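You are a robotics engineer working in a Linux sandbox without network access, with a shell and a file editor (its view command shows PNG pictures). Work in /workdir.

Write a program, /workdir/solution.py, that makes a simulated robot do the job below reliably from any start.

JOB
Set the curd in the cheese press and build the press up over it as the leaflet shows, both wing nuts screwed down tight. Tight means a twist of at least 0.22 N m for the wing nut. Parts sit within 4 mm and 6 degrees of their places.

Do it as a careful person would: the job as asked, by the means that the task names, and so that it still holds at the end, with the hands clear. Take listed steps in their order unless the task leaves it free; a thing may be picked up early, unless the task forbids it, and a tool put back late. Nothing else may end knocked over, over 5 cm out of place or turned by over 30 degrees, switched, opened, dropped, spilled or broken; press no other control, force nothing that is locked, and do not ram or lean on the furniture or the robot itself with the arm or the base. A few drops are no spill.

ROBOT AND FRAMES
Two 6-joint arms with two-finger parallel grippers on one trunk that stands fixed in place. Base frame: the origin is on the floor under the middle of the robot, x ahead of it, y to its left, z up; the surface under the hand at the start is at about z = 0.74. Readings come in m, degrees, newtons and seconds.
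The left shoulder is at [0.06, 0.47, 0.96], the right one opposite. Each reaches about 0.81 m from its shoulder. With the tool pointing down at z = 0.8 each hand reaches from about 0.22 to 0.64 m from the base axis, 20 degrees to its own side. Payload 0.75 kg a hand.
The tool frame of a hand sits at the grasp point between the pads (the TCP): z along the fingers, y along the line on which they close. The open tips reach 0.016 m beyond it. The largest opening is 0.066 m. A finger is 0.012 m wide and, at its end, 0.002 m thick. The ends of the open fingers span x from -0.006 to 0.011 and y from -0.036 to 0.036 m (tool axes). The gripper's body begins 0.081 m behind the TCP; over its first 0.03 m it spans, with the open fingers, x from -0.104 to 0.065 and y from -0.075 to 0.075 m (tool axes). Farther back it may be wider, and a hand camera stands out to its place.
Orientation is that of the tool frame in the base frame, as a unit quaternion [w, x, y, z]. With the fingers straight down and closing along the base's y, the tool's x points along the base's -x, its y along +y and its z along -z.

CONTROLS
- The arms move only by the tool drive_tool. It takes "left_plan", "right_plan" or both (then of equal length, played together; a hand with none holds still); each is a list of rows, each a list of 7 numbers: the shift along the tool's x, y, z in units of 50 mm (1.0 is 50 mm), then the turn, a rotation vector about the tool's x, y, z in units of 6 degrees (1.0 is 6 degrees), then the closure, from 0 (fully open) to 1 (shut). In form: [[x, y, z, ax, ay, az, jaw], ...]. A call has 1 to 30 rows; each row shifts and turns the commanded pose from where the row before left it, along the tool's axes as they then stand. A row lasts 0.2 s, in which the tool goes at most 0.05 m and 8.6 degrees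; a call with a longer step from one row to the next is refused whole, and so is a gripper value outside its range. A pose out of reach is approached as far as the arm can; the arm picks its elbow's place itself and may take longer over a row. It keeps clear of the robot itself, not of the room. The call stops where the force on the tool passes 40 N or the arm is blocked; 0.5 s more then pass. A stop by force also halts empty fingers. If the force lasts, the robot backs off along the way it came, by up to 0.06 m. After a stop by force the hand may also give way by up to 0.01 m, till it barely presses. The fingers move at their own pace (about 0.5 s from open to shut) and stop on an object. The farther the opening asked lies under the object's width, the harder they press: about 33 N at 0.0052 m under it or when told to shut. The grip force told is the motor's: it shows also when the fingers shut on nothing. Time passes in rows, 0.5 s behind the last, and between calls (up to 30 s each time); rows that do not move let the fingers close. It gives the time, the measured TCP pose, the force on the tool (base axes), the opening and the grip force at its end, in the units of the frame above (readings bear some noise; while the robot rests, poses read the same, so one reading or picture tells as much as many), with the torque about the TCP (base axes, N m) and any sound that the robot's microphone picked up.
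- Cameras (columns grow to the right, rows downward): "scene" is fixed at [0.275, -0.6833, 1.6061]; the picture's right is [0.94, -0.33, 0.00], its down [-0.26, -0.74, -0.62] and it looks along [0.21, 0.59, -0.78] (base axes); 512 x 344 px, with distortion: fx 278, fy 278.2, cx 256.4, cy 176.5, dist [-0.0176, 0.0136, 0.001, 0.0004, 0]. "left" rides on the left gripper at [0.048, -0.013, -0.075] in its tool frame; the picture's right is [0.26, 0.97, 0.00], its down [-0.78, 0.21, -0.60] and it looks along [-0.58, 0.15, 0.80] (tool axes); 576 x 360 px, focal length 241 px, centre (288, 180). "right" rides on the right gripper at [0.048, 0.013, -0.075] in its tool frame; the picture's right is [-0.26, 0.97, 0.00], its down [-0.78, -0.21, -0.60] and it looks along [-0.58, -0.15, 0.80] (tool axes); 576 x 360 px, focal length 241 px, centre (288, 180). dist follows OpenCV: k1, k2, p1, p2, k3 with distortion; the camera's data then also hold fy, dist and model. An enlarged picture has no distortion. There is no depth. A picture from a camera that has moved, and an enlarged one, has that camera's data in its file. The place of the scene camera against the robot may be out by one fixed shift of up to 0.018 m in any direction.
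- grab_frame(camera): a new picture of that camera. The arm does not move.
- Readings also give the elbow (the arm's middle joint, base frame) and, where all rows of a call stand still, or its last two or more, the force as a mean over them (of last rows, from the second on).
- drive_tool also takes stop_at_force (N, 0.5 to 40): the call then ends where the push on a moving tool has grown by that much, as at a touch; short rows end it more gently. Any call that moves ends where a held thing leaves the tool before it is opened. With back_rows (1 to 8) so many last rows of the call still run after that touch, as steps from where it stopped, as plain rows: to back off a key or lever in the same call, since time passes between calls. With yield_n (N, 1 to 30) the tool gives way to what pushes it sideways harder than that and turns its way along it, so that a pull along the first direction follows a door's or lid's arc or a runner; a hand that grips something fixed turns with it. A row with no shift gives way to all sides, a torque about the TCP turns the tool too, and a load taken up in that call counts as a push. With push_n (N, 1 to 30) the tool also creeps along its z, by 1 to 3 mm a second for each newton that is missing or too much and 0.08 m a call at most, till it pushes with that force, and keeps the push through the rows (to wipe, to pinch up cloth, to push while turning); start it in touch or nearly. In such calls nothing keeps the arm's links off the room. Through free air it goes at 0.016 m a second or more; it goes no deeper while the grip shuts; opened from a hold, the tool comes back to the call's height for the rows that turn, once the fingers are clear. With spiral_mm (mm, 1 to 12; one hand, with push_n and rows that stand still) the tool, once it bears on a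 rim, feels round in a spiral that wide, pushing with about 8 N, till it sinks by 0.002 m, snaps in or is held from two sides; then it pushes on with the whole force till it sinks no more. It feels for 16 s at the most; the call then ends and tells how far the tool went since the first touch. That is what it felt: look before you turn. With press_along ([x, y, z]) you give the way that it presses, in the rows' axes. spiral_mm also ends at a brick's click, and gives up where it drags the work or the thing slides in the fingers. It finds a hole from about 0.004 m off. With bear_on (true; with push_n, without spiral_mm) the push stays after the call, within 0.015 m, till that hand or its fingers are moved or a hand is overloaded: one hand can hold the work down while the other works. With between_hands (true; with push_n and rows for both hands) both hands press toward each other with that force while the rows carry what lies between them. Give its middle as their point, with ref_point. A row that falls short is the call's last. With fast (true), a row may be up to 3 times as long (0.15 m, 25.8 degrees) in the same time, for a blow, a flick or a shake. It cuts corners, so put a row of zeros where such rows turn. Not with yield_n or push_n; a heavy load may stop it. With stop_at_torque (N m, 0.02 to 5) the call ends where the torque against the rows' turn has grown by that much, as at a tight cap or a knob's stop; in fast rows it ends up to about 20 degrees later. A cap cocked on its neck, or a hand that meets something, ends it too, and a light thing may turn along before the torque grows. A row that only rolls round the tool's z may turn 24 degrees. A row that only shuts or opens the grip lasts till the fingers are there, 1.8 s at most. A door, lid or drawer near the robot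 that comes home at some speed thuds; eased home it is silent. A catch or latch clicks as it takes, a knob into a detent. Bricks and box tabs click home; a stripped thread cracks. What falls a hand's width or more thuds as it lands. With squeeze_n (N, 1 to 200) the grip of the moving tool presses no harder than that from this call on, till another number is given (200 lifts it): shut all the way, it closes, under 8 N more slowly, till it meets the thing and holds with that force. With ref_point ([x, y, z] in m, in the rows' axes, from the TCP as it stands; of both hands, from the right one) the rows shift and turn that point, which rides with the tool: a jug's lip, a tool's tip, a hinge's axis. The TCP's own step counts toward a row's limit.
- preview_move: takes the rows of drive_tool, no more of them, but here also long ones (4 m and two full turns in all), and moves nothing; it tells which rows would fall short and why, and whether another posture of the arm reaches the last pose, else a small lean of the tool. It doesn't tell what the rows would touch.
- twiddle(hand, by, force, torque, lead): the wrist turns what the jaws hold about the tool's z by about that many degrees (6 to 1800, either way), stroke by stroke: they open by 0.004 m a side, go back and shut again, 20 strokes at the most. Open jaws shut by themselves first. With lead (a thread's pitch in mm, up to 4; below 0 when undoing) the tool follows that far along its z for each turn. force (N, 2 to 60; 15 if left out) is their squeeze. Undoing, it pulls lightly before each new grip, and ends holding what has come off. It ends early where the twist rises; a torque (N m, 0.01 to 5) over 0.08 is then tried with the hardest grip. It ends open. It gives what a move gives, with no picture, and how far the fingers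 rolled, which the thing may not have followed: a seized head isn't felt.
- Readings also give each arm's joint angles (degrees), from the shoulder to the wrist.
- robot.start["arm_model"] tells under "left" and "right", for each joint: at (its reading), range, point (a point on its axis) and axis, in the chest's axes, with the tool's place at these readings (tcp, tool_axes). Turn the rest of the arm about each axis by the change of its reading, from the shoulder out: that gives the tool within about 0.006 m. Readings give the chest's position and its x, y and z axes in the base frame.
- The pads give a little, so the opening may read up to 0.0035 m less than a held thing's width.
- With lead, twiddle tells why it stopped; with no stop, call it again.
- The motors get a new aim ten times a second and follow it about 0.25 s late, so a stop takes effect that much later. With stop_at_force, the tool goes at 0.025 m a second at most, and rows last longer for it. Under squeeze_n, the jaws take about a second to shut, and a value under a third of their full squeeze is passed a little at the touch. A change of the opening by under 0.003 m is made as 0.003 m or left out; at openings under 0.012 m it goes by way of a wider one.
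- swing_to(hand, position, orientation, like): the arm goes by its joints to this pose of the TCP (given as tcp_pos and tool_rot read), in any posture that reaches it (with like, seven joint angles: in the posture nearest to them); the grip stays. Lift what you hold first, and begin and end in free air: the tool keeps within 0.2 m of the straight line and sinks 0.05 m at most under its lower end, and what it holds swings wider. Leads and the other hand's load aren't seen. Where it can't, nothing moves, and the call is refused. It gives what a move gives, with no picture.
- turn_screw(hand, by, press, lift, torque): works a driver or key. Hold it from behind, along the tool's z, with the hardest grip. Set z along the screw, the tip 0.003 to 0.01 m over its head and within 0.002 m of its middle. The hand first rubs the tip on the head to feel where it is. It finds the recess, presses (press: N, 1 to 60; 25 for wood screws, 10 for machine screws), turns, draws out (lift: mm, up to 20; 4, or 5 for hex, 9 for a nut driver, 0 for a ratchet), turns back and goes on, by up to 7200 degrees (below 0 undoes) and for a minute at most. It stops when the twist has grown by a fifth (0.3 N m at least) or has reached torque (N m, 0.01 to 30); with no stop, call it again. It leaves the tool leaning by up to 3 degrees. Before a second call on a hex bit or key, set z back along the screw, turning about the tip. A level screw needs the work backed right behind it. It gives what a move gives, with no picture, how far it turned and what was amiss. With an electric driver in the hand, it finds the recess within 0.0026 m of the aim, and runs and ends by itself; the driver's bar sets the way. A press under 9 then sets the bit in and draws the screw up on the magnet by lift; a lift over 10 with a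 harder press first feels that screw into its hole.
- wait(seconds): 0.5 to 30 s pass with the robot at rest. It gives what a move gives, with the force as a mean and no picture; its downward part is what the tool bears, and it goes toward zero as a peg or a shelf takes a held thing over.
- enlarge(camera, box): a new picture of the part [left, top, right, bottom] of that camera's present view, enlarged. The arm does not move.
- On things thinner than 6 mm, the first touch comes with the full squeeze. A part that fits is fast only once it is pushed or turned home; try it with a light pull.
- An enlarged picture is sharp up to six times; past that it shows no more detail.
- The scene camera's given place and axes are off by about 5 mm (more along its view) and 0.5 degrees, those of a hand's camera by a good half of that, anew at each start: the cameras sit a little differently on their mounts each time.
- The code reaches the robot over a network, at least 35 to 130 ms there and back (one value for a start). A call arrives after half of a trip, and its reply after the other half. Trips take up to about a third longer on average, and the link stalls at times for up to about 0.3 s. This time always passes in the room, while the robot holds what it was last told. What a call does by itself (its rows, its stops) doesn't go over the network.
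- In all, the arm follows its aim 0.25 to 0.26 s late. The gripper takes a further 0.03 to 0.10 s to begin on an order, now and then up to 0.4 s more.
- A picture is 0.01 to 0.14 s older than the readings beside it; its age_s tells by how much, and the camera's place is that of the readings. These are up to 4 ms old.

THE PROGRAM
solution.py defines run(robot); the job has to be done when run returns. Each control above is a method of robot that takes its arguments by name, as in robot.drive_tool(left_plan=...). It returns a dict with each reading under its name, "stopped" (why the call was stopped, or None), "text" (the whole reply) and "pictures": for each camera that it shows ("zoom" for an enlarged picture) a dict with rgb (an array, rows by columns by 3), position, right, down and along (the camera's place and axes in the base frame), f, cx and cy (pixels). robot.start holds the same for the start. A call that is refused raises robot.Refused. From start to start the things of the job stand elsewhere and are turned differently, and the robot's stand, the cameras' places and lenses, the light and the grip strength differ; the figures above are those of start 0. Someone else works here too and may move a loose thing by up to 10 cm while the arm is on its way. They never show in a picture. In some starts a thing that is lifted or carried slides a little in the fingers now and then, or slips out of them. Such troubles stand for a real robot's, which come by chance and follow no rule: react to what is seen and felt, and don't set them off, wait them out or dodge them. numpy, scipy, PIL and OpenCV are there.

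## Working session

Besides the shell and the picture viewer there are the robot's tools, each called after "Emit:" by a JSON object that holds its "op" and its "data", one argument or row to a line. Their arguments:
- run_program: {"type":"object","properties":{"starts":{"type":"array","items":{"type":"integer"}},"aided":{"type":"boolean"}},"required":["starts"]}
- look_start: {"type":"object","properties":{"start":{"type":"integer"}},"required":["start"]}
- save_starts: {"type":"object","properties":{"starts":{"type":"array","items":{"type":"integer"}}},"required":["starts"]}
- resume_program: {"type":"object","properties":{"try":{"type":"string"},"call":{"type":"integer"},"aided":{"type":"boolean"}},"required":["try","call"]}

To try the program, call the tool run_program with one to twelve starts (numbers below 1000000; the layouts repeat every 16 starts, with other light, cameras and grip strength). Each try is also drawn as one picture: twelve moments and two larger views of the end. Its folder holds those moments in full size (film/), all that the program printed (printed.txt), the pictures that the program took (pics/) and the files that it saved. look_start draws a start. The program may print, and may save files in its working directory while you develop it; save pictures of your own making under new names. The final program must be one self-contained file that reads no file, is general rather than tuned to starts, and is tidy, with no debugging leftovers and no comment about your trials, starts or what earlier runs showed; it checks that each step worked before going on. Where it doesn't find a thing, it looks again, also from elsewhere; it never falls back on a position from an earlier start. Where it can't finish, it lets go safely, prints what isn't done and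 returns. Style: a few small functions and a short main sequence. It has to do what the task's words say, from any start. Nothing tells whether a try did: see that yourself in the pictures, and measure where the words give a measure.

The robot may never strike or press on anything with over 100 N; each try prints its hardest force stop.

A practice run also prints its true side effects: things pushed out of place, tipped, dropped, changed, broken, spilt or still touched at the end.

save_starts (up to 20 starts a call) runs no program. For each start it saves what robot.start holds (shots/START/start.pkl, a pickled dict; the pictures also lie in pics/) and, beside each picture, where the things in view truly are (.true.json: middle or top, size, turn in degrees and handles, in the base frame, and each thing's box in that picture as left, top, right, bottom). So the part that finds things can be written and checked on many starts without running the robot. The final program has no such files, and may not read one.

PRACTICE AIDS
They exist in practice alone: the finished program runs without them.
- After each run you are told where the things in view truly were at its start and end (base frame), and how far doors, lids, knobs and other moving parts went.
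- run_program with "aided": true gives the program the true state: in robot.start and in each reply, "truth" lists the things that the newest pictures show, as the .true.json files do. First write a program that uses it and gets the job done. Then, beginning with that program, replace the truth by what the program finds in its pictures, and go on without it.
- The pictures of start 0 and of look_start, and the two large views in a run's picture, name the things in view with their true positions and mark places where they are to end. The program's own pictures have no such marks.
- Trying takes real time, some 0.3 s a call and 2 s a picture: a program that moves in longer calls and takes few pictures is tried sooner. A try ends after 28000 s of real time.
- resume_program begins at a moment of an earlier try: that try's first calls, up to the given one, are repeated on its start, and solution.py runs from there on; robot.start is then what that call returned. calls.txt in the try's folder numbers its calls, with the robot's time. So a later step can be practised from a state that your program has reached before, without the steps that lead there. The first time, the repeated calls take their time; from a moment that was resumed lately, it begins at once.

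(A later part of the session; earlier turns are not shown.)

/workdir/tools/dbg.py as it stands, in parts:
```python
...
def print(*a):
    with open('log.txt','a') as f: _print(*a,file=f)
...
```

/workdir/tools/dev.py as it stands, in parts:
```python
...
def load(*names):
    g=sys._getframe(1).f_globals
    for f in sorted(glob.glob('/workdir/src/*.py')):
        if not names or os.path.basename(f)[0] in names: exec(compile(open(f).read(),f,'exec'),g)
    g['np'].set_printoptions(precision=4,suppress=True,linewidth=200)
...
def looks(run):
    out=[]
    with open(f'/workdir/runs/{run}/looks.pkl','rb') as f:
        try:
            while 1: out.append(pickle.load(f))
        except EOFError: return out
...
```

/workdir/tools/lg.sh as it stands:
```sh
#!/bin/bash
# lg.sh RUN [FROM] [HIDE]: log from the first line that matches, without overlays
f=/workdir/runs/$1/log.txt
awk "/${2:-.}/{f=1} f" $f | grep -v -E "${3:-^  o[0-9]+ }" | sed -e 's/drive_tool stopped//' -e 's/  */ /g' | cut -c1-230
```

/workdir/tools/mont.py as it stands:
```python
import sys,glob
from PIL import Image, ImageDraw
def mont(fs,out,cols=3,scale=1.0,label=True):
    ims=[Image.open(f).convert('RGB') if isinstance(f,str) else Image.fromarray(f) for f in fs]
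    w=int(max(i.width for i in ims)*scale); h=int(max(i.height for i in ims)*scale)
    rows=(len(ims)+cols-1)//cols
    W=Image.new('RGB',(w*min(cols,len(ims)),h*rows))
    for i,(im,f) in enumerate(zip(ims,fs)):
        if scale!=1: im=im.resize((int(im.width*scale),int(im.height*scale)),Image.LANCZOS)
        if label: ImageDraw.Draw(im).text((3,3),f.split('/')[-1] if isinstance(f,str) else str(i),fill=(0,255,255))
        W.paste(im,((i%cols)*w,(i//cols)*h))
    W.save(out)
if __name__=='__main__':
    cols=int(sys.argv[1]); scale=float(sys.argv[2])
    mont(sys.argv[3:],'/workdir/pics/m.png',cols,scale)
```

View /workdir/pics/m.png

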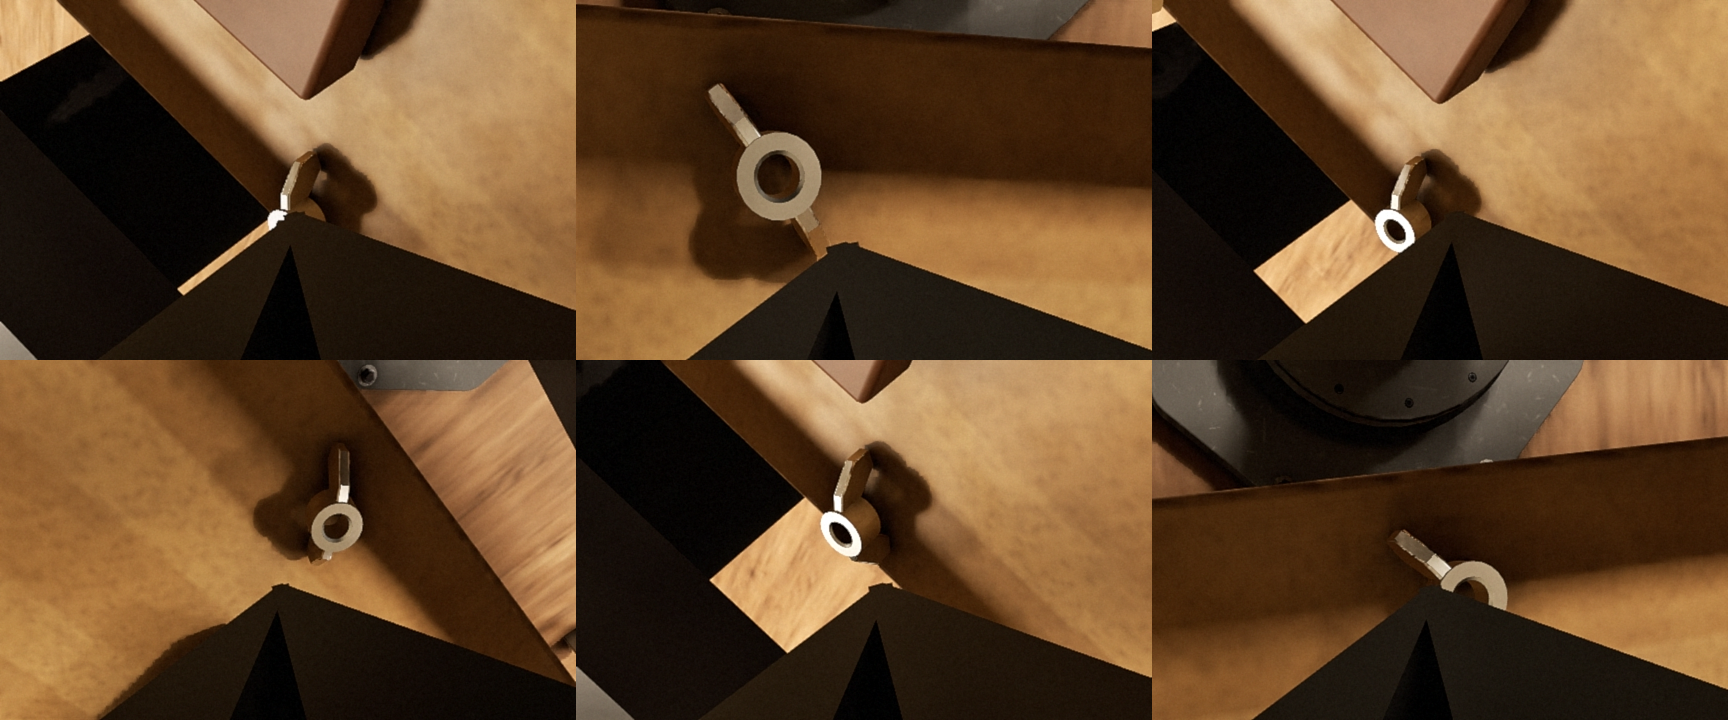

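```bash
cd /workdir; grep -E "PULL|TRUTH|examined base|STOPPED" runs/043_start60/log.txt | head -24 | sed -e 's/  */ /g' | cut -c1-220; echo; tools/lg.sh 043_start60 "PLAN washer" | head -42 | cut -c1-150; echo;  grep -E "PULL|examined base|STOPPED" runs/043_start62/log.txt | head -12 | sed -e 's/  */ /g' | cut -c1-220; tools/lg.sh 043_start62 "PLAN washer" | head -34 | cut -c1-150
```

```text
 TRUTH [0.548, 0.032] 7.0 dish[0, -2, 26]/0 t 729
 TRUTH [0.548, 0.032] 7.0 dish[0, -2, 26]/0 hoop[0, -2, 30]/0 t 773
 TRUTH [0.548, 0.032] 7.0 dish[0, -2, 26]/0 hoop[0, -2, 30]/0 follower[2, -3, 78]/0 t 819
PULL [549. 27. 0.] tilt 0 yaw 7 -1 [-0.1 0.28 0. ] left expect (array([0.42, 0.24, 0.74]), -40.238191592606874) call 322
 STOPPED call 328 stopped in row 14 (left hand): the held thing left the tool; the commanded pose of 30 [0.4256, 0.0897, 0.8092] [29.8, 40.5, 0.0, 98.7, 82.0, 48.8, -127.4]
 examined base True [528. 51. 0.] tilt 0 yaw -5 moved [ 7. -20. 0.] call 336
 TRUTH [0.527, 0.056] -4.0 dish[-1, 0, 26]/0 hoop[-2, 1, 30]/0 follower[-2, 0, 78]/0 t 846
PULL [528. 51. 0.] tilt 0 yaw -5 -1 [-0.05 0.28 0. ] left expect (array([0.45, 0.27, 0.74]), -49.43649537921262) call 337
 STOPPED call 344 stopped in row 13 (left hand): the held thing left the tool; the commanded pose of 30 [0.4189, 0.1345, 0.8112] [24.9, 36.7, 0.0, 106.7, 83.1, 50.5, -133.0]
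 examined base True [515. 75. 0.] tilt 0 yaw -15 moved [ 3. -23. 0.] call 351
 TRUTH [0.513, 0.08] -14.0 dish[-1, 1, 26]/0 hoop[-2, 1, 30]/0 follower[-3, 1, 78]/0 t 875
 TRUTH [0.513, 0.08] -14.0 hoop[-2, 1, 30]/0 follower[-4, 2, 78]/0 block[-4, 2, 92]/0 t 937
 examined base True [514. 75. 0.] tilt 0 yaw -14 moved [-0. 0. 0.] call 392
 TRUTH [0.513, 0.08] -14.0 hoop[-2, 1, 30]/0 follower[-4, 2, 78]/0 block[-4, 2, 92]/0 t 963
 examined base True [516. 74. 0.] tilt 0 yaw -15 moved [ 1. -1. 0.] call 405
 STOPPED call 414 stopped in row 5 (left hand): the held thing left the tool; the commanded pose i of 5 [0.5143, 0.0881, 0.9098] [45.1, 43.2, 0.0, 54.5, -16.3, 69.5, 50.9]
 examined base True [514. 75. 0.] tilt 0 yaw -15 moved [-2. 1. 0.] call 420
 TRUTH [0.513, 0.08] -14.0 hoop[-1, 2, 30]/0 follower[-2, 0, 78]/0 block[-1, 1, 92]/0 t 1071
 TRUTH [0.513, 0.08] -14.0 follower[-2, 0, 78]/0 block[-1, 1, 92]/0 bar[1, 1, 137]/0 t 1205
 STOPPED call 602 stopped in row 20 (left hand): the held thing left the tool; the commanded pose of 22 [0.5663, 0.0419, 1.0162] [33.1, 39.2, 0.0, 51.6, 31.9, 51.6, 135.8]
 examined base True [514. 75. 0.] tilt 0 yaw -15 moved [-0. 1. 0.] call 608
 TRUTH [0.513, 0.08] -14.0 block[-1, 1, 92]/0 bar[1, 0, 136]/1 spring[95, 1, 154]/1 t 1457
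 TRUTH [0.513, 0.08] -14.0 bar[1, 0, 137]/0 spring[-95, 1, 155]/0 spring[95, 1, 155]/0 t 1539
 STOPPED call 753 stopped in row 5 (right hand): the held thing left the tool; the commanded pose of 5 [0.3206, -0.3439, 0.795] [25.4, 10.6, 0.0, 135.6, 1.1, 31.2, -50.8]

PLAN washer [ 486. -366. 16.] tilt 0 yaw 0 right lean 60 [-9. 0. 11.] final call 844
 mouth [-2.28 -1.67 -1.75] q [42. 62. 29. 6. 28. -6.]
 sink 234.2 [ 1.86 2.3 -5.99 6.41 -0.01] F [5.9 5.9 7.4] m 0.56 o234 call 865
 sink 229.9 [-1.61 0.06 0.08 -0.28 0.48] F [ 1. -0.9 2.8] m 0.48 o235 call 870
 sink 233.6 [ 2.34 -0.08 0.73 -0.76 -1.05] F [-0.4 -1.2 5.2] m 0.59 o236 call 878
 sink 232.8 [ 0.05 0.77 0.17 -0.66 0.17] F [-0.4 -2.2 3.3] m 0.62 o237 call 882
 sink 233.0 [-0.36 0.03 0.4 -1. -0.7 ] F [ 0.9 -1.5 5.6] m 0.58 o238 call 887
 sink 234.0 [ 0.73 -0.59 0.77 -0.85 0.65] F [-3.7 -1.9 5.8] m 0.57 o239 call 891
 sink 231.2 [-0.98 -2.03 0.62 -1.19 0.62] F [4.2 0.9 1.9] m 0.60 o240 call 895
 sink 233.9 [-0.56 0.14 0.97 -0.91 1.51] F [-5. -1.8 6.9] m 0.56 o241 call 900
 sink 233.4 [ 0.17 1.58 0.79 -1.6 -0.86] F [4.1 0.6 4.5] m 0.70 o242 call 906
 sink 233.7 [-0.84 -0.06 1.4 -0.86 0.17] F [1.7 1.2 4.2] m 0.70 o243 call 912
 sink 233.5 [ 0.44 -0.93 0.48 -0.58 -0.52] F [2.7 1.8 5.6] m 0.72 o244 call 915
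 sink 233.6 [-1.54 -0.97 0.19 -0.38 1.23] F [0.8 0.8 4.6] m 0.77 o245 call 918
 sink 233.2 [-0.79 -0.05 0.29 -0.57 -0.31] F [2. 2.8 5.6] m 0.73 o246 call 921
 sink 233.5 [ 2.7 -2.66 0.89 -0.98 -1.55] F [-2.2 0.1 5.3] m 0.71 o247 call 926
 sink 233.3 [-1.15 0.89 0.67 -0.28 -1.1 ] F [4.2 2.9 4.3] m 0.77 o248 call 930
 sink 233.2 [ 0.03 -1.89 0.67 -0.53 -1. ] F [-3.6 -1.7 7. ] m 0.73 o249 call 936
 sink 233.2 [ 2.27 5.39 -0.05 -0.11 1.15] F [5.6 3.4 6. ] m 0.77 o250 call 944
 sink 233.7 [ 4.43 -3.17 0.5 -1.14 -0.58] F [-10.1 -5.4 6.2] m 0.77 o251 call 950
 sink 233.9 [-3.1 2.66 0.86 -0.5 2.01] F [3.3 1.5 3.6] m 0.77 o252 call 957
 sink 233.5 [-0.22 -0.95 0.36 -0.73 0.54] F [-1. -2.3 3.3] m 0.73 o253 call 961
 sink 233.5 [-0.8 1.11 0.76 -0.52 -1.75] F [1.1 1.3 5.2] m 0.73 o254 call 967
 sink 233.6 [ 0.9 -2.95 0.92 -0.45 0.29] F [-11.5 -5.8 8.4] m 0.79 o255 call 971
 sink 233.2 [ 3.13 -3.7 0.39 -0.33 -1.4 ] F [-9.7 -8.4 5.1] m 0.76 o256 call 974
 sink 233.4 [ 1.69 0.85 0.81 -0.43 -0.85] F [ 0.6 -0.2 5. ] m 0.80 o257 call 977
 sink 233.8 [ 3.97 -3.68 0.67 -0.7 0.12] F [1.7 0.6 3.3] m 0.80 o258 call 981
 sink 233.3 [ 0.02 0.04 0.44 -0.49 -0.78] F [-1.1 -0.6 6.2] m 0.76 o259 call 986
 sink 233.7 [ 0.85 1.88 0.9 -0.73 -0.42] F [ 3.3 -1.5 5.2] m 0.80 o260 call 991
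 sink 233.1 [-0.26 -0.6 0.34 -0.54 0.28] F [-10.9 -6.4 9.1] m 0.76 o261 call 996
 sink 233.9 [ 1.79 -1.41 0.85 -0.84 0.06] F [3.2 0.5 3.7] m 0.77 o262 call 999
 sink 233.4 [-0.85 1.29 0.81 -0.41 -0.93] F [3.5 1.1 3.9] m 0.79 o263 call 1004
TROUBLE the washer did not go in call 1004 in ['persist', 'fit_part', 'put_on', 'seat']
TROUBLE there is no room to put the washer down call 1005 in ['run', 'persist', 'recover', 'put_aside']
TROUBLE there is no room to put the washer down call 1006 in ['run', 'persist', 'recover', 'put_aside']
TROUBLE there is no room to put the washer down call 1007 in ['run', 'persist', 'recover', 'put_aside']
TROUBLE there is no room to put the washer down call 1008 in ['run', 'persist', 'recover', 'put_aside']
TROUBLE there is no room to put the washer down call 1009 in ['run', 'persist', 'recover', 'put_aside']
TROUBLE there is no room to put the washer down call 1010 in ['run', 'persist', 'recover', 'put_aside']
TROUBLE there is no room to put the washer down call 1011 in ['run', 'persist', 'recover', 'put_aside']
Not done from fitting a washer on: there is no room to put the washer down.
TROUBLE there is no room to put the washer down call 1012 in ['run', 'put_aside']

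PULL [456. 35. 0.] tilt 0 yaw 162 1 [0. 0.24 0. ] left expect (array([0.42, 0.23, 0.74]), 123.51704538447751) call 253
 STOPPED call 259 stopped in row 12 (left hand): the held thing left the tool; the commanded pose of 30 [0.373, 0.1378, 0.809] [27.6, 32.5, 0.0, 115.8, 86.8, 48.7, -140.2]
 examined base True [445. 60. 0.] tilt 0 yaw 153 moved [ -1. -22. 0.] call 267
PULL [445. 60. 0.] tilt 0 yaw 153 1 [0. 0.19 0. ] left expect (array([0.41, 0.22, 0.74]), 123.33152828654039) call 268
 STOPPED call 275 stopped in row 14 (left hand): the held thing left the tool; the commanded pose of 30 [0.3691, 0.1878, 0.8053] [20.8, 30.1, 0.0, 122.9, 87.0, 50.4, -146.0]
 examined base True [433. 93. 0.] tilt 0 yaw 143 moved [ -4. -25. 0.] call 282
PULL [433. 93. 0.] tilt 0 yaw 143 1 [-0.04 0.11 0. ] left expect (array([0.38, 0.19, 0.74]), 131.68910405610285) call 283
 STOPPED call 290 stopped in row 13 (left hand): the held thing left the tool; the commanded pose of 21 [0.3403, 0.224, 0.8058] [16.8, 25.9, 0.0, 133.0, 90.3, 50.5, -153.4]
 examined base True [412. 125. 0.] tilt 0 yaw 138 moved [ 10. -25. 0.] call 297
PULL [412. 125. 0.] tilt 0 yaw 138 -1 [-0.04 0.06 0. ] right expect (array([0.37, 0.18, 0.74]), 144.12692634231487) call 298
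 examined base True [363. 192. 0.] tilt 0 yaw 134 moved [11. -3. 0.] call 314
 STOPPED call 360 stopped in row 5 (left hand): the held thing left the tool; the commanded pose i of 5 [0.2722, 0.5137, 0.8214] [-10.6, -4.8, 0.0, 148.8, -2.0, 34.3, -7.1]
PLAN washer [ 484. -257. 16.] tilt 0 yaw -0 right lean 0 [ 4. 0. 14.] via [0.3 0. 0.74] call 666
 close washer [300. 0. 1.] -> ['washer 1.89 [301. 1. 0.] tilt 0 yaw 0'] call 690
 examined washer True [301. 1. 0.] tilt 0 yaw 0 moved [1. 1. 0.] call 690
PLAN washer [301. 1. 0.] tilt 0 yaw 0 left lean 0 [ 4. 0. 14.] final call 690
 mouth [0.2 0.02 1.49] q [-41. 4. 96. -0. 79. 5.]
 sink 227.8 [ 0.21 0.29 0.24 -0.06 0.1 ] F [1.3 1.7 3. ] m 0.80 o194 call 712
 sink 221.2 [ 0.06 0.26 0.2 -0.07 0.23] F [ 0.1 -0.1 3.4] m 0.77 o195 call 714
 sighted washer foot 213.1 [ 96.3 -0.2 212.9] tilt 0.9 o199
 TRUTH [0.369, 0.194] -46.0 bar[1, 0, 137]/0 bar[1, 0, 195]/0 washer[-95, 0, 213]/0 t 1437
PLAN washer [ 485. -312. 16.] tilt 0 yaw 0 right lean 50 [-7. 0. 12.] final call 723
 mouth [-0.18 -0.06 0.52] q [57. 51. 42. 2. 37. -3.]
 sink 234.1 [ 0.18 1.46 0.51 -0.25 0.08] F [0.4 0.3 5.6] m 0.85 o206 call 749
 sink 234.2 [ 0.02 2.88 0.7 -0.18 0.24] F [1.7 4.6 5.5] m 0.85 o207 call 753
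 sink 233.8 [ 0. -0.46 -2.74 2.04 -0.43] F [1.8 3.3 7.4] m 0.84 o208 call 757
 sink 234.1 [-0.38 0.64 -4.04 2.66 0.21] F [0.2 2.4 7.2] m 0.87 o209 call 760
 sink 234.9 [ 2.13 -1.44 -3.9 2.32 -0.37] F [1.9 2.7 5. ] m 0.70 o210 call 763
 sink 233.2 [-0.95 -1.01 -0.02 -0.02 -0.23] F [2.9 1. 5. ] m 0.81 o211 call 767
 sink 234.1 [ 4.68 0.02 0.61 -0.7 -1.77] F [-0.1 -0.3 5.6] m 0.80 o212 call 773
 sink 234.1 [ 1.39 -1.19 -0.23 -0.71 -0.2 ] F [ 1.2 -0.2 4. ] m 0.79 o213 call 781
 sink 241.0 [ 2.13 3.47 2.92 -2.41 -0.65] F [1. 0.2 3.1] m 0.65 o214 call 786
TROUBLE the right arm cannot go straight there call 786 in ['put_on', 'seat', 'settle', 'glide']
 STOPPED call 787 stopped in row 21 (right hand): the held thing left the tool; the commanded pose of 30 [0.4238, 0.1131, 0.9723] [58.0, 36.6, 0.0, 76
TROUBLE the washer slipped out of the fingers call 787 in ['raise_hand', 'drive', 'send', 'lost']
 SHORT call 789 right hand out of reach, approached as far as the arm can: row 1 (row 1: joint 4, 6 at its end (1 is at the shoulder); short by 0.002 
 SHORT call 790 right hand out of reach, approached as far as the arm can: row 4 (row 4: joint 4, 6 at its end (1 is at the shoulder); short by 0.019 
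TROUBLE the right arm was stopped on its way call 790 in ['views_of', 'go', 'park', 'travel']
 SHORT call 792 right hand out of reach, approached as far as the arm can: row 2 (row 2: joint 4, 6 at its end (1 is at the shoulder); short by 0.02 m
TROUBLE the right arm was stopped on its way call 792 in ['views_of', 'go', 'park', 'travel']
 SHORT call 794 right hand out of reach, approached as far as the arm can: row 1 (row 1: joint 4, 6 at its end (1 is at the shoulder); short by 0.012 
TROUBLE the right arm was stopped on its way call 794 in ['views_of', 'go', 'park', 'travel']
 SHORT call 796 right hand out of reach, approached as far as the arm can: row 4 (row 4: joint 4, 6 at its end (1 is at the shoulder); short by 0.022 
TROUBLE the right arm was stopped on its way call 796 in ['views_of', 'go', 'park', 'travel']
 SHORT call 797 right hand out of reach, approached as far as the arm can: row 1 (row 1: joint 4, 6 at its end (1 is at the shoulder); short by 0.004 
 SHORT call 798 right hand out of reach, approached as far as the arm can: row 1 (row 1: joint 4, 6 at its end (1 is at the shoulder); short by 0.021 
```

```bash
cd /workdir; OMP_NUM_THREADS=1 python3 - <<'E'
import sys; sys.path.insert(0,'/workdir/tools')
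from dev import *
import collections
d=collections.defaultdict(list)
for r in sorted(glob.glob('runs/04[23]_start*'))+sorted(glob.glob('runs/038_start*')):
    r=os.path.basename(r)
    try: Ls=looks(r)
    except Exception as e: continue
    prev=None
    for L in Ls:
        a=[a for a in L['arms'] if a['load']]
        if a:
            k=L['things'][a[0]['load'][0]]['kind']
            if prev!=k: d[k].append(round(a[0]['opening']*1e3,1))
            prev=k
        else: prev=None
for k,v in d.items(): print(k,v)
E
for n in 7 12 14 15; do python3 - <<E
import json,glob
T=json.load(open(glob.glob('/workdir/shots/$n/pics/*scene.true.json')[0]))
T=T if isinstance(T,list) else T.get('things',T)
print($n,[(t['name'].split()[-1],[round(v,3) for v in t['centre'][:2]],round(t['yaw'])) for t in T])
E
done
```

```text
dish [2.9, 2.0, 2.0, 3.0, 2.4, 2.8, 2.0, 2.2, 2.1, 2.9, 2.0, 2.8, 2.3, 2.1, 2.5, 2.9, 2.0]
hoop [2.5, 4.3, 3.4, 3.0, 3.1, 0.0, 3.2, 4.0, 2.9, 2.9, 2.7, 3.2, 3.1, 4.0, 3.8, 3.4, 2.9]
follower [18.9, 18.7, 18.7, 18.7, 18.7, 18.6, 18.7, 18.7, 18.7, 18.7, 18.9, 19.0, 18.8, 18.9, 18.8, 18.7]
block [40.9, 41.7, 42.8, 42.8, 42.9, 42.8, 41.0, 42.8, 40.8, 43.0, 41.1, 43.0, 42.1, 40.7, 42.6, 40.9, 42.8]
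bar [33.2, 33.2, 33.2, 33.1, 33.1, 33.3, 33.3, 33.5, 33.5, 33.5, 33.5, 33.2, 33.2, 33.2, 33.2, 33.1, 33.1, 33.1, 33.1, 33.3, 33.3, 33.3, 33.4, 33.1, 33.1, 33.1, 33.3, 35.0, 33.3, 33.3, 33.3, 33.3, 33.3, 33.3, 33.4, 33.2, 33.2, 33.2, 33.2]
spring [15.3, 15.3, 16.0, 15.6, 15.6, 16.0, 15.6, 15.5, 15.5, 15.5, 15.6, 16.5, 15.4, 15.4, 15.2, 16.2, 15.5, 15.5, 15.5, 15.6, 15.3, 16.3, 16.1, 16.3, 15.6, 16.4, 15.7, 16.4, 16.4, 16.3, 16.3, 16.4, 15.5, 15.5, 15.5, 16.0, 16.4, 15.5]
washer [23.1, 23.1, 25.0, 25.0, 24.5, 24.1, 25.0, 24.8, 25.0, 24.9, 24.9, 24.8, 24.8, 24.5, 24.7, 24.7, 25.0, 23.3, 25.0, 25.2, 25.2, 25.0, 25.0, 24.1, 23.0, 24.8, 23.1, 24.6, 24.6, 24.6]
nut [39.9, 39.7, 39.9, 39.9, 39.8, 39.8, 10.5, 10.5, 39.8, 39.8, 39.8, 40.0, 40.0, 40.0, 39.2, 39.8, 10.4, 10.6, 39.4, 39.8, 39.8, 10.7, 10.4, 38.8, 10.5, 39.8, 10.7, 39.8, 40.0, 10.3, 10.4, 39.7, 39.7, 39.9, 10.5, 39.7, 39.9, 39.9, 39.8, 10.5, 39.8]
7 [('base', [0.465, 0.05], -90), ('dish', [0.344, 0.277], 96), ('hoop', [0.652, 0.079], -15), ('follower', [0.446, 0.463], 115), ('block', [0.301, 0.424], -61), ('bar', [0.306, -0.166], 89), ('spring', [0.496, -0.373], -56), ('spring', [0.607, -0.068], 17), ('bar', [0.383, -0.278], -102), ('washer', [0.553, -0.244], -86), ('washer', [0.557, -0.299], -86), ('nut', [0.589, -0.373], -23), ('board', [0.527, -0.226], -86), ('leaflet', [0.762, -0.272], -90)]
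12 [('base', [0.548, 0.032], 7), ('dish', [0.28, 0.254], -88), ('hoop', [0.501, 0.22], 18), ('follower', [0.415, 0.411], -43), ('block', [0.23, 0.009], -117), ('bar', [0.396, -0.117], -3), ('spring', [0.467, -0.455], 24), ('bar', [0.317, -0.351], 79), ('washer', [0.49, -0.305], -90), ('washer', [0.49, -0.36], -90), ('nut', [0.327, 0.045], 160), ('nut', [0.407, -0.425], 110), ('board', [0.465, -0.285], -90)]
14 [('base', [0.461, 0.036], -18), ('dish', [0.301, 0.331], -85), ('hoop', [0.528, 0.254], -78), ('follower', [0.555, 0.509], -15), ('block', [0.27, 0.514], -178), ('bar', [0.268, -0.269], 77), ('spring', [0.263, 0.105], 65), ('spring', [0.262, -0.014], 138), ('bar', [0.36, -0.24], -90), ('washer', [0.49, -0.255], -90), ('washer', [0.49, -0.31], -90), ('nut', [0.409, -0.242], 49), ('nut', [0.549, -0.157], 179), ('board', [0.465, -0.235], -90), ('leaflet', [0.743, -0.216], -91)]
15 [('base', [0.473, -0.001], -94), ('dish', [0.372, 0.24], -81), ('hoop', [0.688, 0.126], -81), ('follower', [0.638, 0.302], 177), ('block', [0.536, 0.501], 128), ('bar', [0.298, -0.19], 81), ('spring', [0.305, -0.008], -39), ('spring', [0.6, -0.041], -48), ('bar', [0.399, -0.312], -83), ('washer', [0.545, -0.308], -81), ('washer', [0.554, -0.363], -81), ('nut', [0.549, -0.414], -59), ('nut', [0.476, -0.315], -105), ('board', [0.517, -0.292], -81), ('leaflet', [0.757, -0.24], -84)]
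```

```bash
cd /workdir; tools/lg.sh 043_start61 "PLAN bar" | head -56 | cut -c1-110; cat tools/st1.py; OMP_NUM_THREADS=1 python3 tools/st1.py washer 038 042 043
```

```text
PLAN bar [ 413. -298. 1.] tilt 1 yaw 88 right lean 20 [ 0. 0. 21.] final call 362
 mouth [ 0.9 0.52 -0.13] q [ 49. 42. 45. 14. 78. -43.]
 sink 234.1 [ 0.59 0.54 0.03 -0.26 -0.06] F [6.7 6.7 8.8] m 0.66 o99 call 386
 sink 234.1 [ 1.02 1.24 -0.02 -0.47 -0.23] F [2.7 2.9 6.9] m 0.62 o100 call 389
 sink 231.1 [ 0. 0.58 0.09 -0.06 0.23] F [4. 5.9 2.7] m 0.64 o101 call 392
 sink 234.6 [ 0.54 0.48 0.79 -0.39 -0.46] F [9. 9.4 3.8] m 0.66 o102 call 395
 sink 234.7 [ 2.43 -0.38 -0.08 -0.59 -0.17] F [7.8 7.6 8.5] m 0.65 o103 call 399
 sink 230.7 [-0.52 -0.96 -0.27 -0.39 0.29] F [ 9.1 10.4 1. ] m 0.65 o104 call 402
 sink 227.2 [-0.51 0.19 0.21 -0.41 0.27] F [3.9 7.3 1. ] m 0.67 o105 call 404
 sink 223.7 [-0.45 0.24 0.39 -0.42 0.19] F [-0.2 2.3 3.1] m 0.67 o106 call 406
 sink 220.9 [-0.32 0.75 0.46 -0.51 0.21] F [-1.2 0. 2. ] m 0.67 o107 call 408
 sink 216.1 [-0.41 -0.86 0.38 -0.43 0.14] F [3.4 3.3 2.7] m 0.65 o108 call 410
 sink 213.9 [-0.49 -0.88 0.31 -0.37 0.3 ] F [1.5 2.4 2.7] m 0.64 o109 call 412
 sink 207.9 [-0.1 0.15 -0.14 -0.58 0.2 ] F [-1.7 -1. 5.7] m 0.65 o110 call 414
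 sink 207.8 [ 0.19 0.68 -0.14 -0.84 0.05] F [ 1.7 0.3 14.2] m 0.65 o111 call 416
 sink 208.1 [-0.7 -0.07 -1.84 -0.49 0.66] F [0.6 2.9 3.4] m 0.63 o112 call 419
 sink 207.6 [-0.66 0.83 -0.19 0.07 0.65] F [2.5 4.3 8.1] m 0.66 o113 call 422
 sink 207.8 [-0.79 0.52 -0.24 -0.23 0.82] F [-0.2 0.2 7.7] m 0.63 o114 call 425
 sink 207.5 [ 0.1 0.83 -0.18 -0.54 0.12] F [4. 4.3 8.3] m 0.61 o115 call 428
 sink 206.7 [-1.43 -1.25 0.64 -0.83 0.16] F [1.8 3.1 3.6] m 0.61 o116 call 431
 sink 204.4 [-0.32 -1.14 0.39 -0.86 0.04] F [1.4 2.3 2.6] m 0.58 o117 call 434
 sink 207.5 [-0.38 0.84 -0.12 -0.26 0.68] F [ 2.1 1.1 10.5] m 0.59 o118 call 437
 sink 207.2 [-0.27 -0.87 0.7 -0.81 0.03] F [0.1 0.5 4.3] m 0.65 o119 call 440
 sink 204.9 [-0.85 -1.17 0.51 -0.86 -0.12] F [-2.2 0.6 1. ] m 0.62 o120 call 443
 sink 207.5 [-0.29 1. -0.12 -0.82 -0.16] F [ 1.1 -1. 10.8] m 0.63 o121 call 446
 sink 207.7 [-0.3 -0.74 0.95 -0.91 -0.12] F [1.2 1.6 4.9] m 0.63 o122 call 449
 sink 208.8 [-0.57 1.14 0.45 -0.76 -0.24] F [-0.2 -1.6 5.9] m 0.65 o123 call 452
 sink 207.4 [ 0.12 0.89 0.04 -0.99 0.02] F [ 2.8 0.7 12.4] m 0.64 o124 call 454
 sink 207.0 [-0.39 0.62 0.33 -0.66 -0.05] F [-1.8 -1. 1.8] m 0.65 o125 call 457
 sink 207.3 [-0.65 0.7 0.8 -0.69 -0.19] F [0.7 1.3 3.6] m 0.64 o126 call 460
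 sink 207.5 [-0.26 -0.19 -0.71 -0.85 0.54] F [-0.1 2.8 4.4] m 0.61 o127 call 463
 sink 207.5 [-0.12 -0.25 0.92 -0.76 0.06] F [-3.2 -2. 2.8] m 0.68 o128 call 466
 sink 207.5 [-0.53 -0.96 -0.4 -0.95 0.59] F [1. 1.7 5.1] m 0.63 o129 call 469
 sink 207.2 [-0.36 -0.29 0.62 -0.95 -0.08] F [-0.9 -0.3 3.8] m 0.65 o130 call 472
 sink 207.5 [-0.32 -0.67 -0.47 -1.17 0.35] F [1.2 3.3 4.2] m 0.66 o131 call 475
 sink 206.4 [-1.74 0.78 0.26 -1.15 -0.01] F [0.3 0.5 2.3] m 0.64 o132 call 478
 sink 207.3 [ 0.08 1.27 -0.04 -0.87 0.2 ] F [0.9 1.9 8.5] m 0.62 o133 call 481
 sink 207.5 [ 0.07 0.65 -0.1 -0.92 -0. ] F [-2. -0.8 4. ] m 0.64 o134 call 484
 sink 207.4 [ 0.13 -0.56 -0.05 -0.67 0.21] F [-4.4 -1.5 4.2] m 0.63 o135 call 487
 sink 207.6 [ 0.12 1.31 -0.01 -0.94 0.16] F [1.4 0.5 6. ] m 0.59 o136 call 490
 sighted bar foot 207.3 [ 0.4 -1. 207.1] tilt 0.5 o140
TROUBLE the bar does not sit in its place call 498 in ['persist', 'fit_part', 'put_on', 'check_seat']
 TRUTH [0.382, -0.022] 92.0 follower[-2, 0, 78]/0 block[-1, 0, 92]/0 bar[1, -1, 206]/0 t 1197
 close base [384. -20. 118.] -> ['base 2.12 [383. -20. -1.] tilt 0 yaw 92'] call 504
 examined base True [383. -20. 0.] tilt 0 yaw 92 moved [-1. 0. 0.] call 504
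SURVEY errors leaflet ?, board 3, bar 1, bar 3, washer 2, washer 2, spring 2, nut 2, nut 3, spring 1 call 504 
PLAN bar [385. -19. 207.] tilt 1 yaw 92 right lean 20 [ 0. 0. 21.] final call 504
 sink 200.3 [-0.21 0.8 0.83 -0.14 0.01] F [1.5 1.5 3.4] m 0.46 o145 call 516
 sink 182.7 [-1.2 -0.76 -0.18 0.22 0.01] F [-4.8 -6.2 -1.2] m 0.52 o146 call 518
 sink 169.1 [-0.24 0.3 -0.38 0.15 0.01] F [-0.2 0.2 4.2] m 0.52 o147 call 520
 sink 155.3 [-0.33 0.24 -0.3 0.01 0.06] F [1.8 0.6 3.9] m 0.53 o148 call 522
 sink 140.7 [-0.56 0.46 0.05 0.12 -0.09] F [1.5 1.4 2.7] m 0.55 o149 call 524
 sighted bar foot 138.4 [ -0.2 0.3 137.9] tilt 0.3 o153
 TRUTH [0.382, -0.022] 92.0 follower[-2, 0, 78]/0 block[-1, 0, 92]/0 bar[1, 0, 137]/0 t 1245
PLAN spring [514. 36. -3.] tilt 0 yaw -0 left lean 20 [ 7. 0. 35.] final call 534
 mouth [0.73 0.02 1.07] q [-58. 42. 42. 19. 95. 91.]
# statistics of insertions from logs: offset when inside, radial/tangential
import glob,re,sys,numpy as np
np.set_printoptions(precision=1,suppress=True,linewidth=200)
kind=sys.argv[1]
for f in sorted(sum([glob.glob('/workdir/runs/%s_start*/log.txt'%r) for r in sys.argv[2:]],[])):
    blocks=open(f).read().split('\nPLAN ')[1:]
    for b in blocks:
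        if not b.startswith(kind): continue
        m=re.search(r'mouth \[(.*?)\] q \[(.*?)\]',b)
        if not m: continue
        q=np.array(m.group(2).split(),float); head=b.split('\n')[0]
        S=np.array([[float(z),*map(float,v.split())] for z,v in re.findall(r'sink (\S+) \[(.*?)\]',b)])
        if not len(S): continue
        a=np.radians(q[0]); R=np.array([[np.cos(a),np.sin(a)],[-np.sin(a),np.cos(a)]])
        lim={'spring':224,'bar':228,'washer':229,'nut':229}.get(kind,0)
        ins=S[S[:,0]<lim]; out=S[S[:,0]>=lim]
        steps=re.findall(r'o\d+ %s match (\S+) step \[(.*?)\]'%kind,b)
        print(f.split('/')[3][:11],re.search(r'tilt \d+',head).group(0),re.search(r'(left|right) lean \S+',head).group(0),'q',q[1:].astype(int),'n_out',len(out),'z_out %.1f'%(np.median(out[:,0]) if len(out) else 0),'n_in',len(ins),'off r,t',(R@ins[:,1:3].mean(0)) if len(ins) else None,'tilt r,t',(R@ins[:,3:5].mean(0)) if len(ins) else None,'mouth',R@np.array(m.group(1).split(),float)[:2])
038_start35 tilt 20 right lean 50 q [50 45 -5 35  6] n_out 0 z_out 0.0 n_in 2 off r,t [ 0.5 -0.3] tilt r,t [-0.   0.1] mouth [-2.1  1. ]
038_start35 tilt 1 right lean 10 q [40 48  1 82 -7] n_out 1 z_out 233.0 n_in 2 off r,t [-0.2  0.6] tilt r,t [-0.   1.5] mouth [-0.4  0.6]
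038_start36 tilt 1 right lean 40 q [56 28 -4 59  6] n_out 0 z_out 0.0 n_in 2 off r,t [ 0.3 -0.3] tilt r,t [0.1 0. ] mouth [-3.2 -3. ]
038_start36 tilt 12 right lean 10 q [46 38  0 96 -5] n_out 0 z_out 0.0 n_in 2 off r,t [0.9 0.3] tilt r,t [-0.   0.1] mouth [ 0.1 -2.4]
038_start39 tilt 1 left lean 10 q [37 52 -1 81  7] n_out 0 z_out 0.0 n_in 2 off r,t [ 0.1 -0.7] tilt r,t [0.2 0. ] mouth [-1.3 -0. ]
038_start39 tilt 5 right lean 20 q [47 38 -1 79  2] n_out 0 z_out 0.0 n_in 2 off r,t [1.5 0.6] tilt r,t [-0.1 -0.1] mouth [ 0.3 -0.4]
038_start50 tilt 1 right lean 40 q [55 31 -2 55  3] n_out 1 z_out 229.0 n_in 1 off r,t [-0.1 -0.2] tilt r,t [ 0.1 -0.3] mouth [-3.1  0.5]
038_start50 tilt 1 right lean 10 q [51 29  0 92  3] n_out 0 z_out 0.0 n_in 2 off r,t [ 0.1 -0.9] tilt r,t [-0.1  0.2] mouth [0.  0.7]
042_start38 tilt 0 right lean 40 q [ 46  46   6  48 -10] n_out 0 z_out 0.0 n_in 2 off r,t [ 0.  -0.4] tilt r,t [-0.  0.] mouth [-3.  -0.2]
042_start38 tilt 0 right lean 0 q [44 42  0 93 -4] n_out 0 z_out 0.0 n_in 2 off r,t [-0.5 -0.1] tilt r,t [-0.   0.1] mouth [-0.6  0.4]
042_start42 tilt 0 right lean 40 q [49 42 -4 50  7] n_out 0 z_out 0.0 n_in 2 off r,t [0.5 0. ] tilt r,t [-0.  -0.1] mouth [-1.7  0.9]
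042_start42 tilt 0 right lean 0 q [37 52  0 92 -1] n_out 0 z_out 0.0 n_in 2 off r,t [-0.3 -0. ] tilt r,t [0.1 0.1] mouth [0.6 1.1]
042_start43 tilt 0 right lean 0 q [31 62  0 87 -3] n_out 0 z_out 0.0 n_in 2 off r,t [-0.4 -0.5] tilt r,t [-0.   0.1] mouth [-1.  -0.3]
042_start43 tilt 0 right lean 0 q [42 45  0 93  4] n_out 1 z_out 229.2 n_in 1 off r,t [ 0.7 -0.2] tilt r,t [0.1 0.1] mouth [-1.3  1.6]
042_start46 tilt 0 left lean 0 q [10 90  0 80  4] n_out 0 z_out 0.0 n_in 2 off r,t [-0.7 -0.1] tilt r,t [ 0.1 -0. ] mouth [ 0.  -0.1]
042_start46 tilt 0 right lean 40 q [47 45  5 48 -7] n_out 0 z_out 0.0 n_in 2 off r,t [0.  0.1] tilt r,t [ 0.  -0.2] mouth [-0.2 -0.7]
042_start49 tilt 0 right lean 20 q [47 38  3 76 -9] n_out 0 z_out 0.0 n_in 2 off r,t [-0.1  0.2] tilt r,t [-0.1  0.1] mouth [-1.2 -0.8]
042_start49 tilt 0 right lean 0 q [32 61  0 87 -7] n_out 0 z_out 0.0 n_in 2 off r,t [-0.8 -0.5] tilt r,t [-0.1  0. ] mouth [-0.6  0.6]
043_start53 tilt 0 right lean 50 q [ 48  48   7  34 -10] n_out 0 z_out 0.0 n_in 2 off r,t [ 0.  -0.4] tilt r,t [ 0.  -0.2] mouth [-2.5 -0.1]
043_start53 tilt 0 right lean 10 q [43 44  0 84 -1] n_out 1 z_out 233.7 n_in 2 off r,t [-0.9 -0. ] tilt r,t [0.  1.1] mouth [0.1 1.1]
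043_start60 tilt 0 right lean 60 q [62 29  6 28 -6] n_out 30 z_out 233.5 n_in 0 off r,t None tilt r,t None mouth [-2.8  0.3]
043_start61 tilt 0 right lean 30 q [50 36  2 65 -3] n_out 1 z_out 229.5 n_in 1 off r,t [-0.3 -0.1] tilt r,t [-0.2  0. ] mouth [-1.7 -0.4]
043_start61 tilt 0 right lean 0 q [41 47  0 96  0] n_out 1 z_out 232.8 n_in 2 off r,t [ 1.1 -0.2] tilt r,t [-0.  -0.3] mouth [0.3 0.4]
043_start62 tilt 0 left lean 0 q [ 4 96  0 79  5] n_out 0 z_out 0.0 n_in 2 off r,t [-0.1  0.3] tilt r,t [0.2 0.1] mouth [0.1 0.1]
043_start62 tilt 0 right lean 50 q [51 42  2 37 -3] n_out 9 z_out 234.1 n_in 0 off r,t None tilt r,t None mouth [-0.1  0.1]
043_start73 tilt 0 right lean 20 q [41 49 -1 71  4] n_out 0 z_out 0.0 n_in 2 off r,t [ 0.2 -0.4] tilt r,t [ 0.1 -0.2] mouth [-2.2 -0.7]
043_start73 tilt 0 right lean 0 q [22 76  0 83  6] n_out 0 z_out 0.0 n_in 2 off r,t [1.1 0.1] tilt r,t [0.1 1.2] mouth [-0.8  0.6]
```

```bash
cd /workdir; for r in runs/038_start* runs/042_start* runs/043_start*; do echo $(basename $r) $(grep TRUTH $r/log.txt | grep -o -E "(dish|hoop|follower|block)\[[^]]*\]" | awk -F'[][]' '{a[$1]=$2} END{print "dish",a["dish"],"| hoop",a["hoop"],"| follower",a["follower"],"| block",a["block"]}'); done
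```

```text
038_start33 dish 0, 2, 26 | hoop 0, 2, 30 | follower 1, 3, 78 | block 1, 3, 92
038_start35 dish 0, 2, 26 | hoop 0, 2, 30 | follower 1, 2, 78 | block 1, 1, 92
038_start36 dish 1, 0, 26 | hoop 0, -2, 30 | follower 1, -1, 78 | block 1, -1, 92
038_start39 dish 0, 1, 26 | hoop 0, 2, 30 | follower 0, 4, 78 | block 0, 4, 92
038_start50 dish -1, -1, 26 | hoop -2, -1, 30 | follower -2, -2, 78 | block -2, -2, 92
038_start57 dish 1, 1, 26 | hoop 0, 0, 30 | follower 1, 1, 78 | block 1, 1, 92
042_start38 dish 1, 1, 26 | hoop 2, 2, 30 | follower 2, 2, 78 | block 2, 2, 92
042_start42 dish 0, 2, 26 | hoop 0, 2, 30 | follower 1, 3, 78 | block 1, 3, 92
042_start43 dish 0, -1, 26 | hoop -1, -1, 30 | follower -1, -2, 78 | block -1, 0, 92
042_start46 dish -2, -1, 26 | hoop -1, 0, 30 | follower -1, -2, 78 | block 0, -1, 92
042_start49 dish 0, 2, 26 | hoop -1, 1, 30 | follower 1, 2, 78 | block 1, 2, 92
043_start47 dish 0, -2, 26 | hoop | follower | block
043_start53 dish 0, 2, 26 | hoop 1, 1, 30 | follower 2, 3, 78 | block 2, 3, 92
043_start60 dish -1, 1, 26 | hoop -1, 2, 30 | follower -2, 0, 78 | block -1, 1, 92
043_start61 dish -1, 1, 26 | hoop -2, 1, 30 | follower -2, 0, 78 | block -1, 0, 92
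043_start62 dish -1, 0, 26 | hoop -1, 1, 30 | follower 0, 1, 78 | block 0, 1, 92
043_start73 dish 1, 2, 26 | hoop 1, 3, 30 | follower -1, 3, 78 | block -1, 3, 92
```

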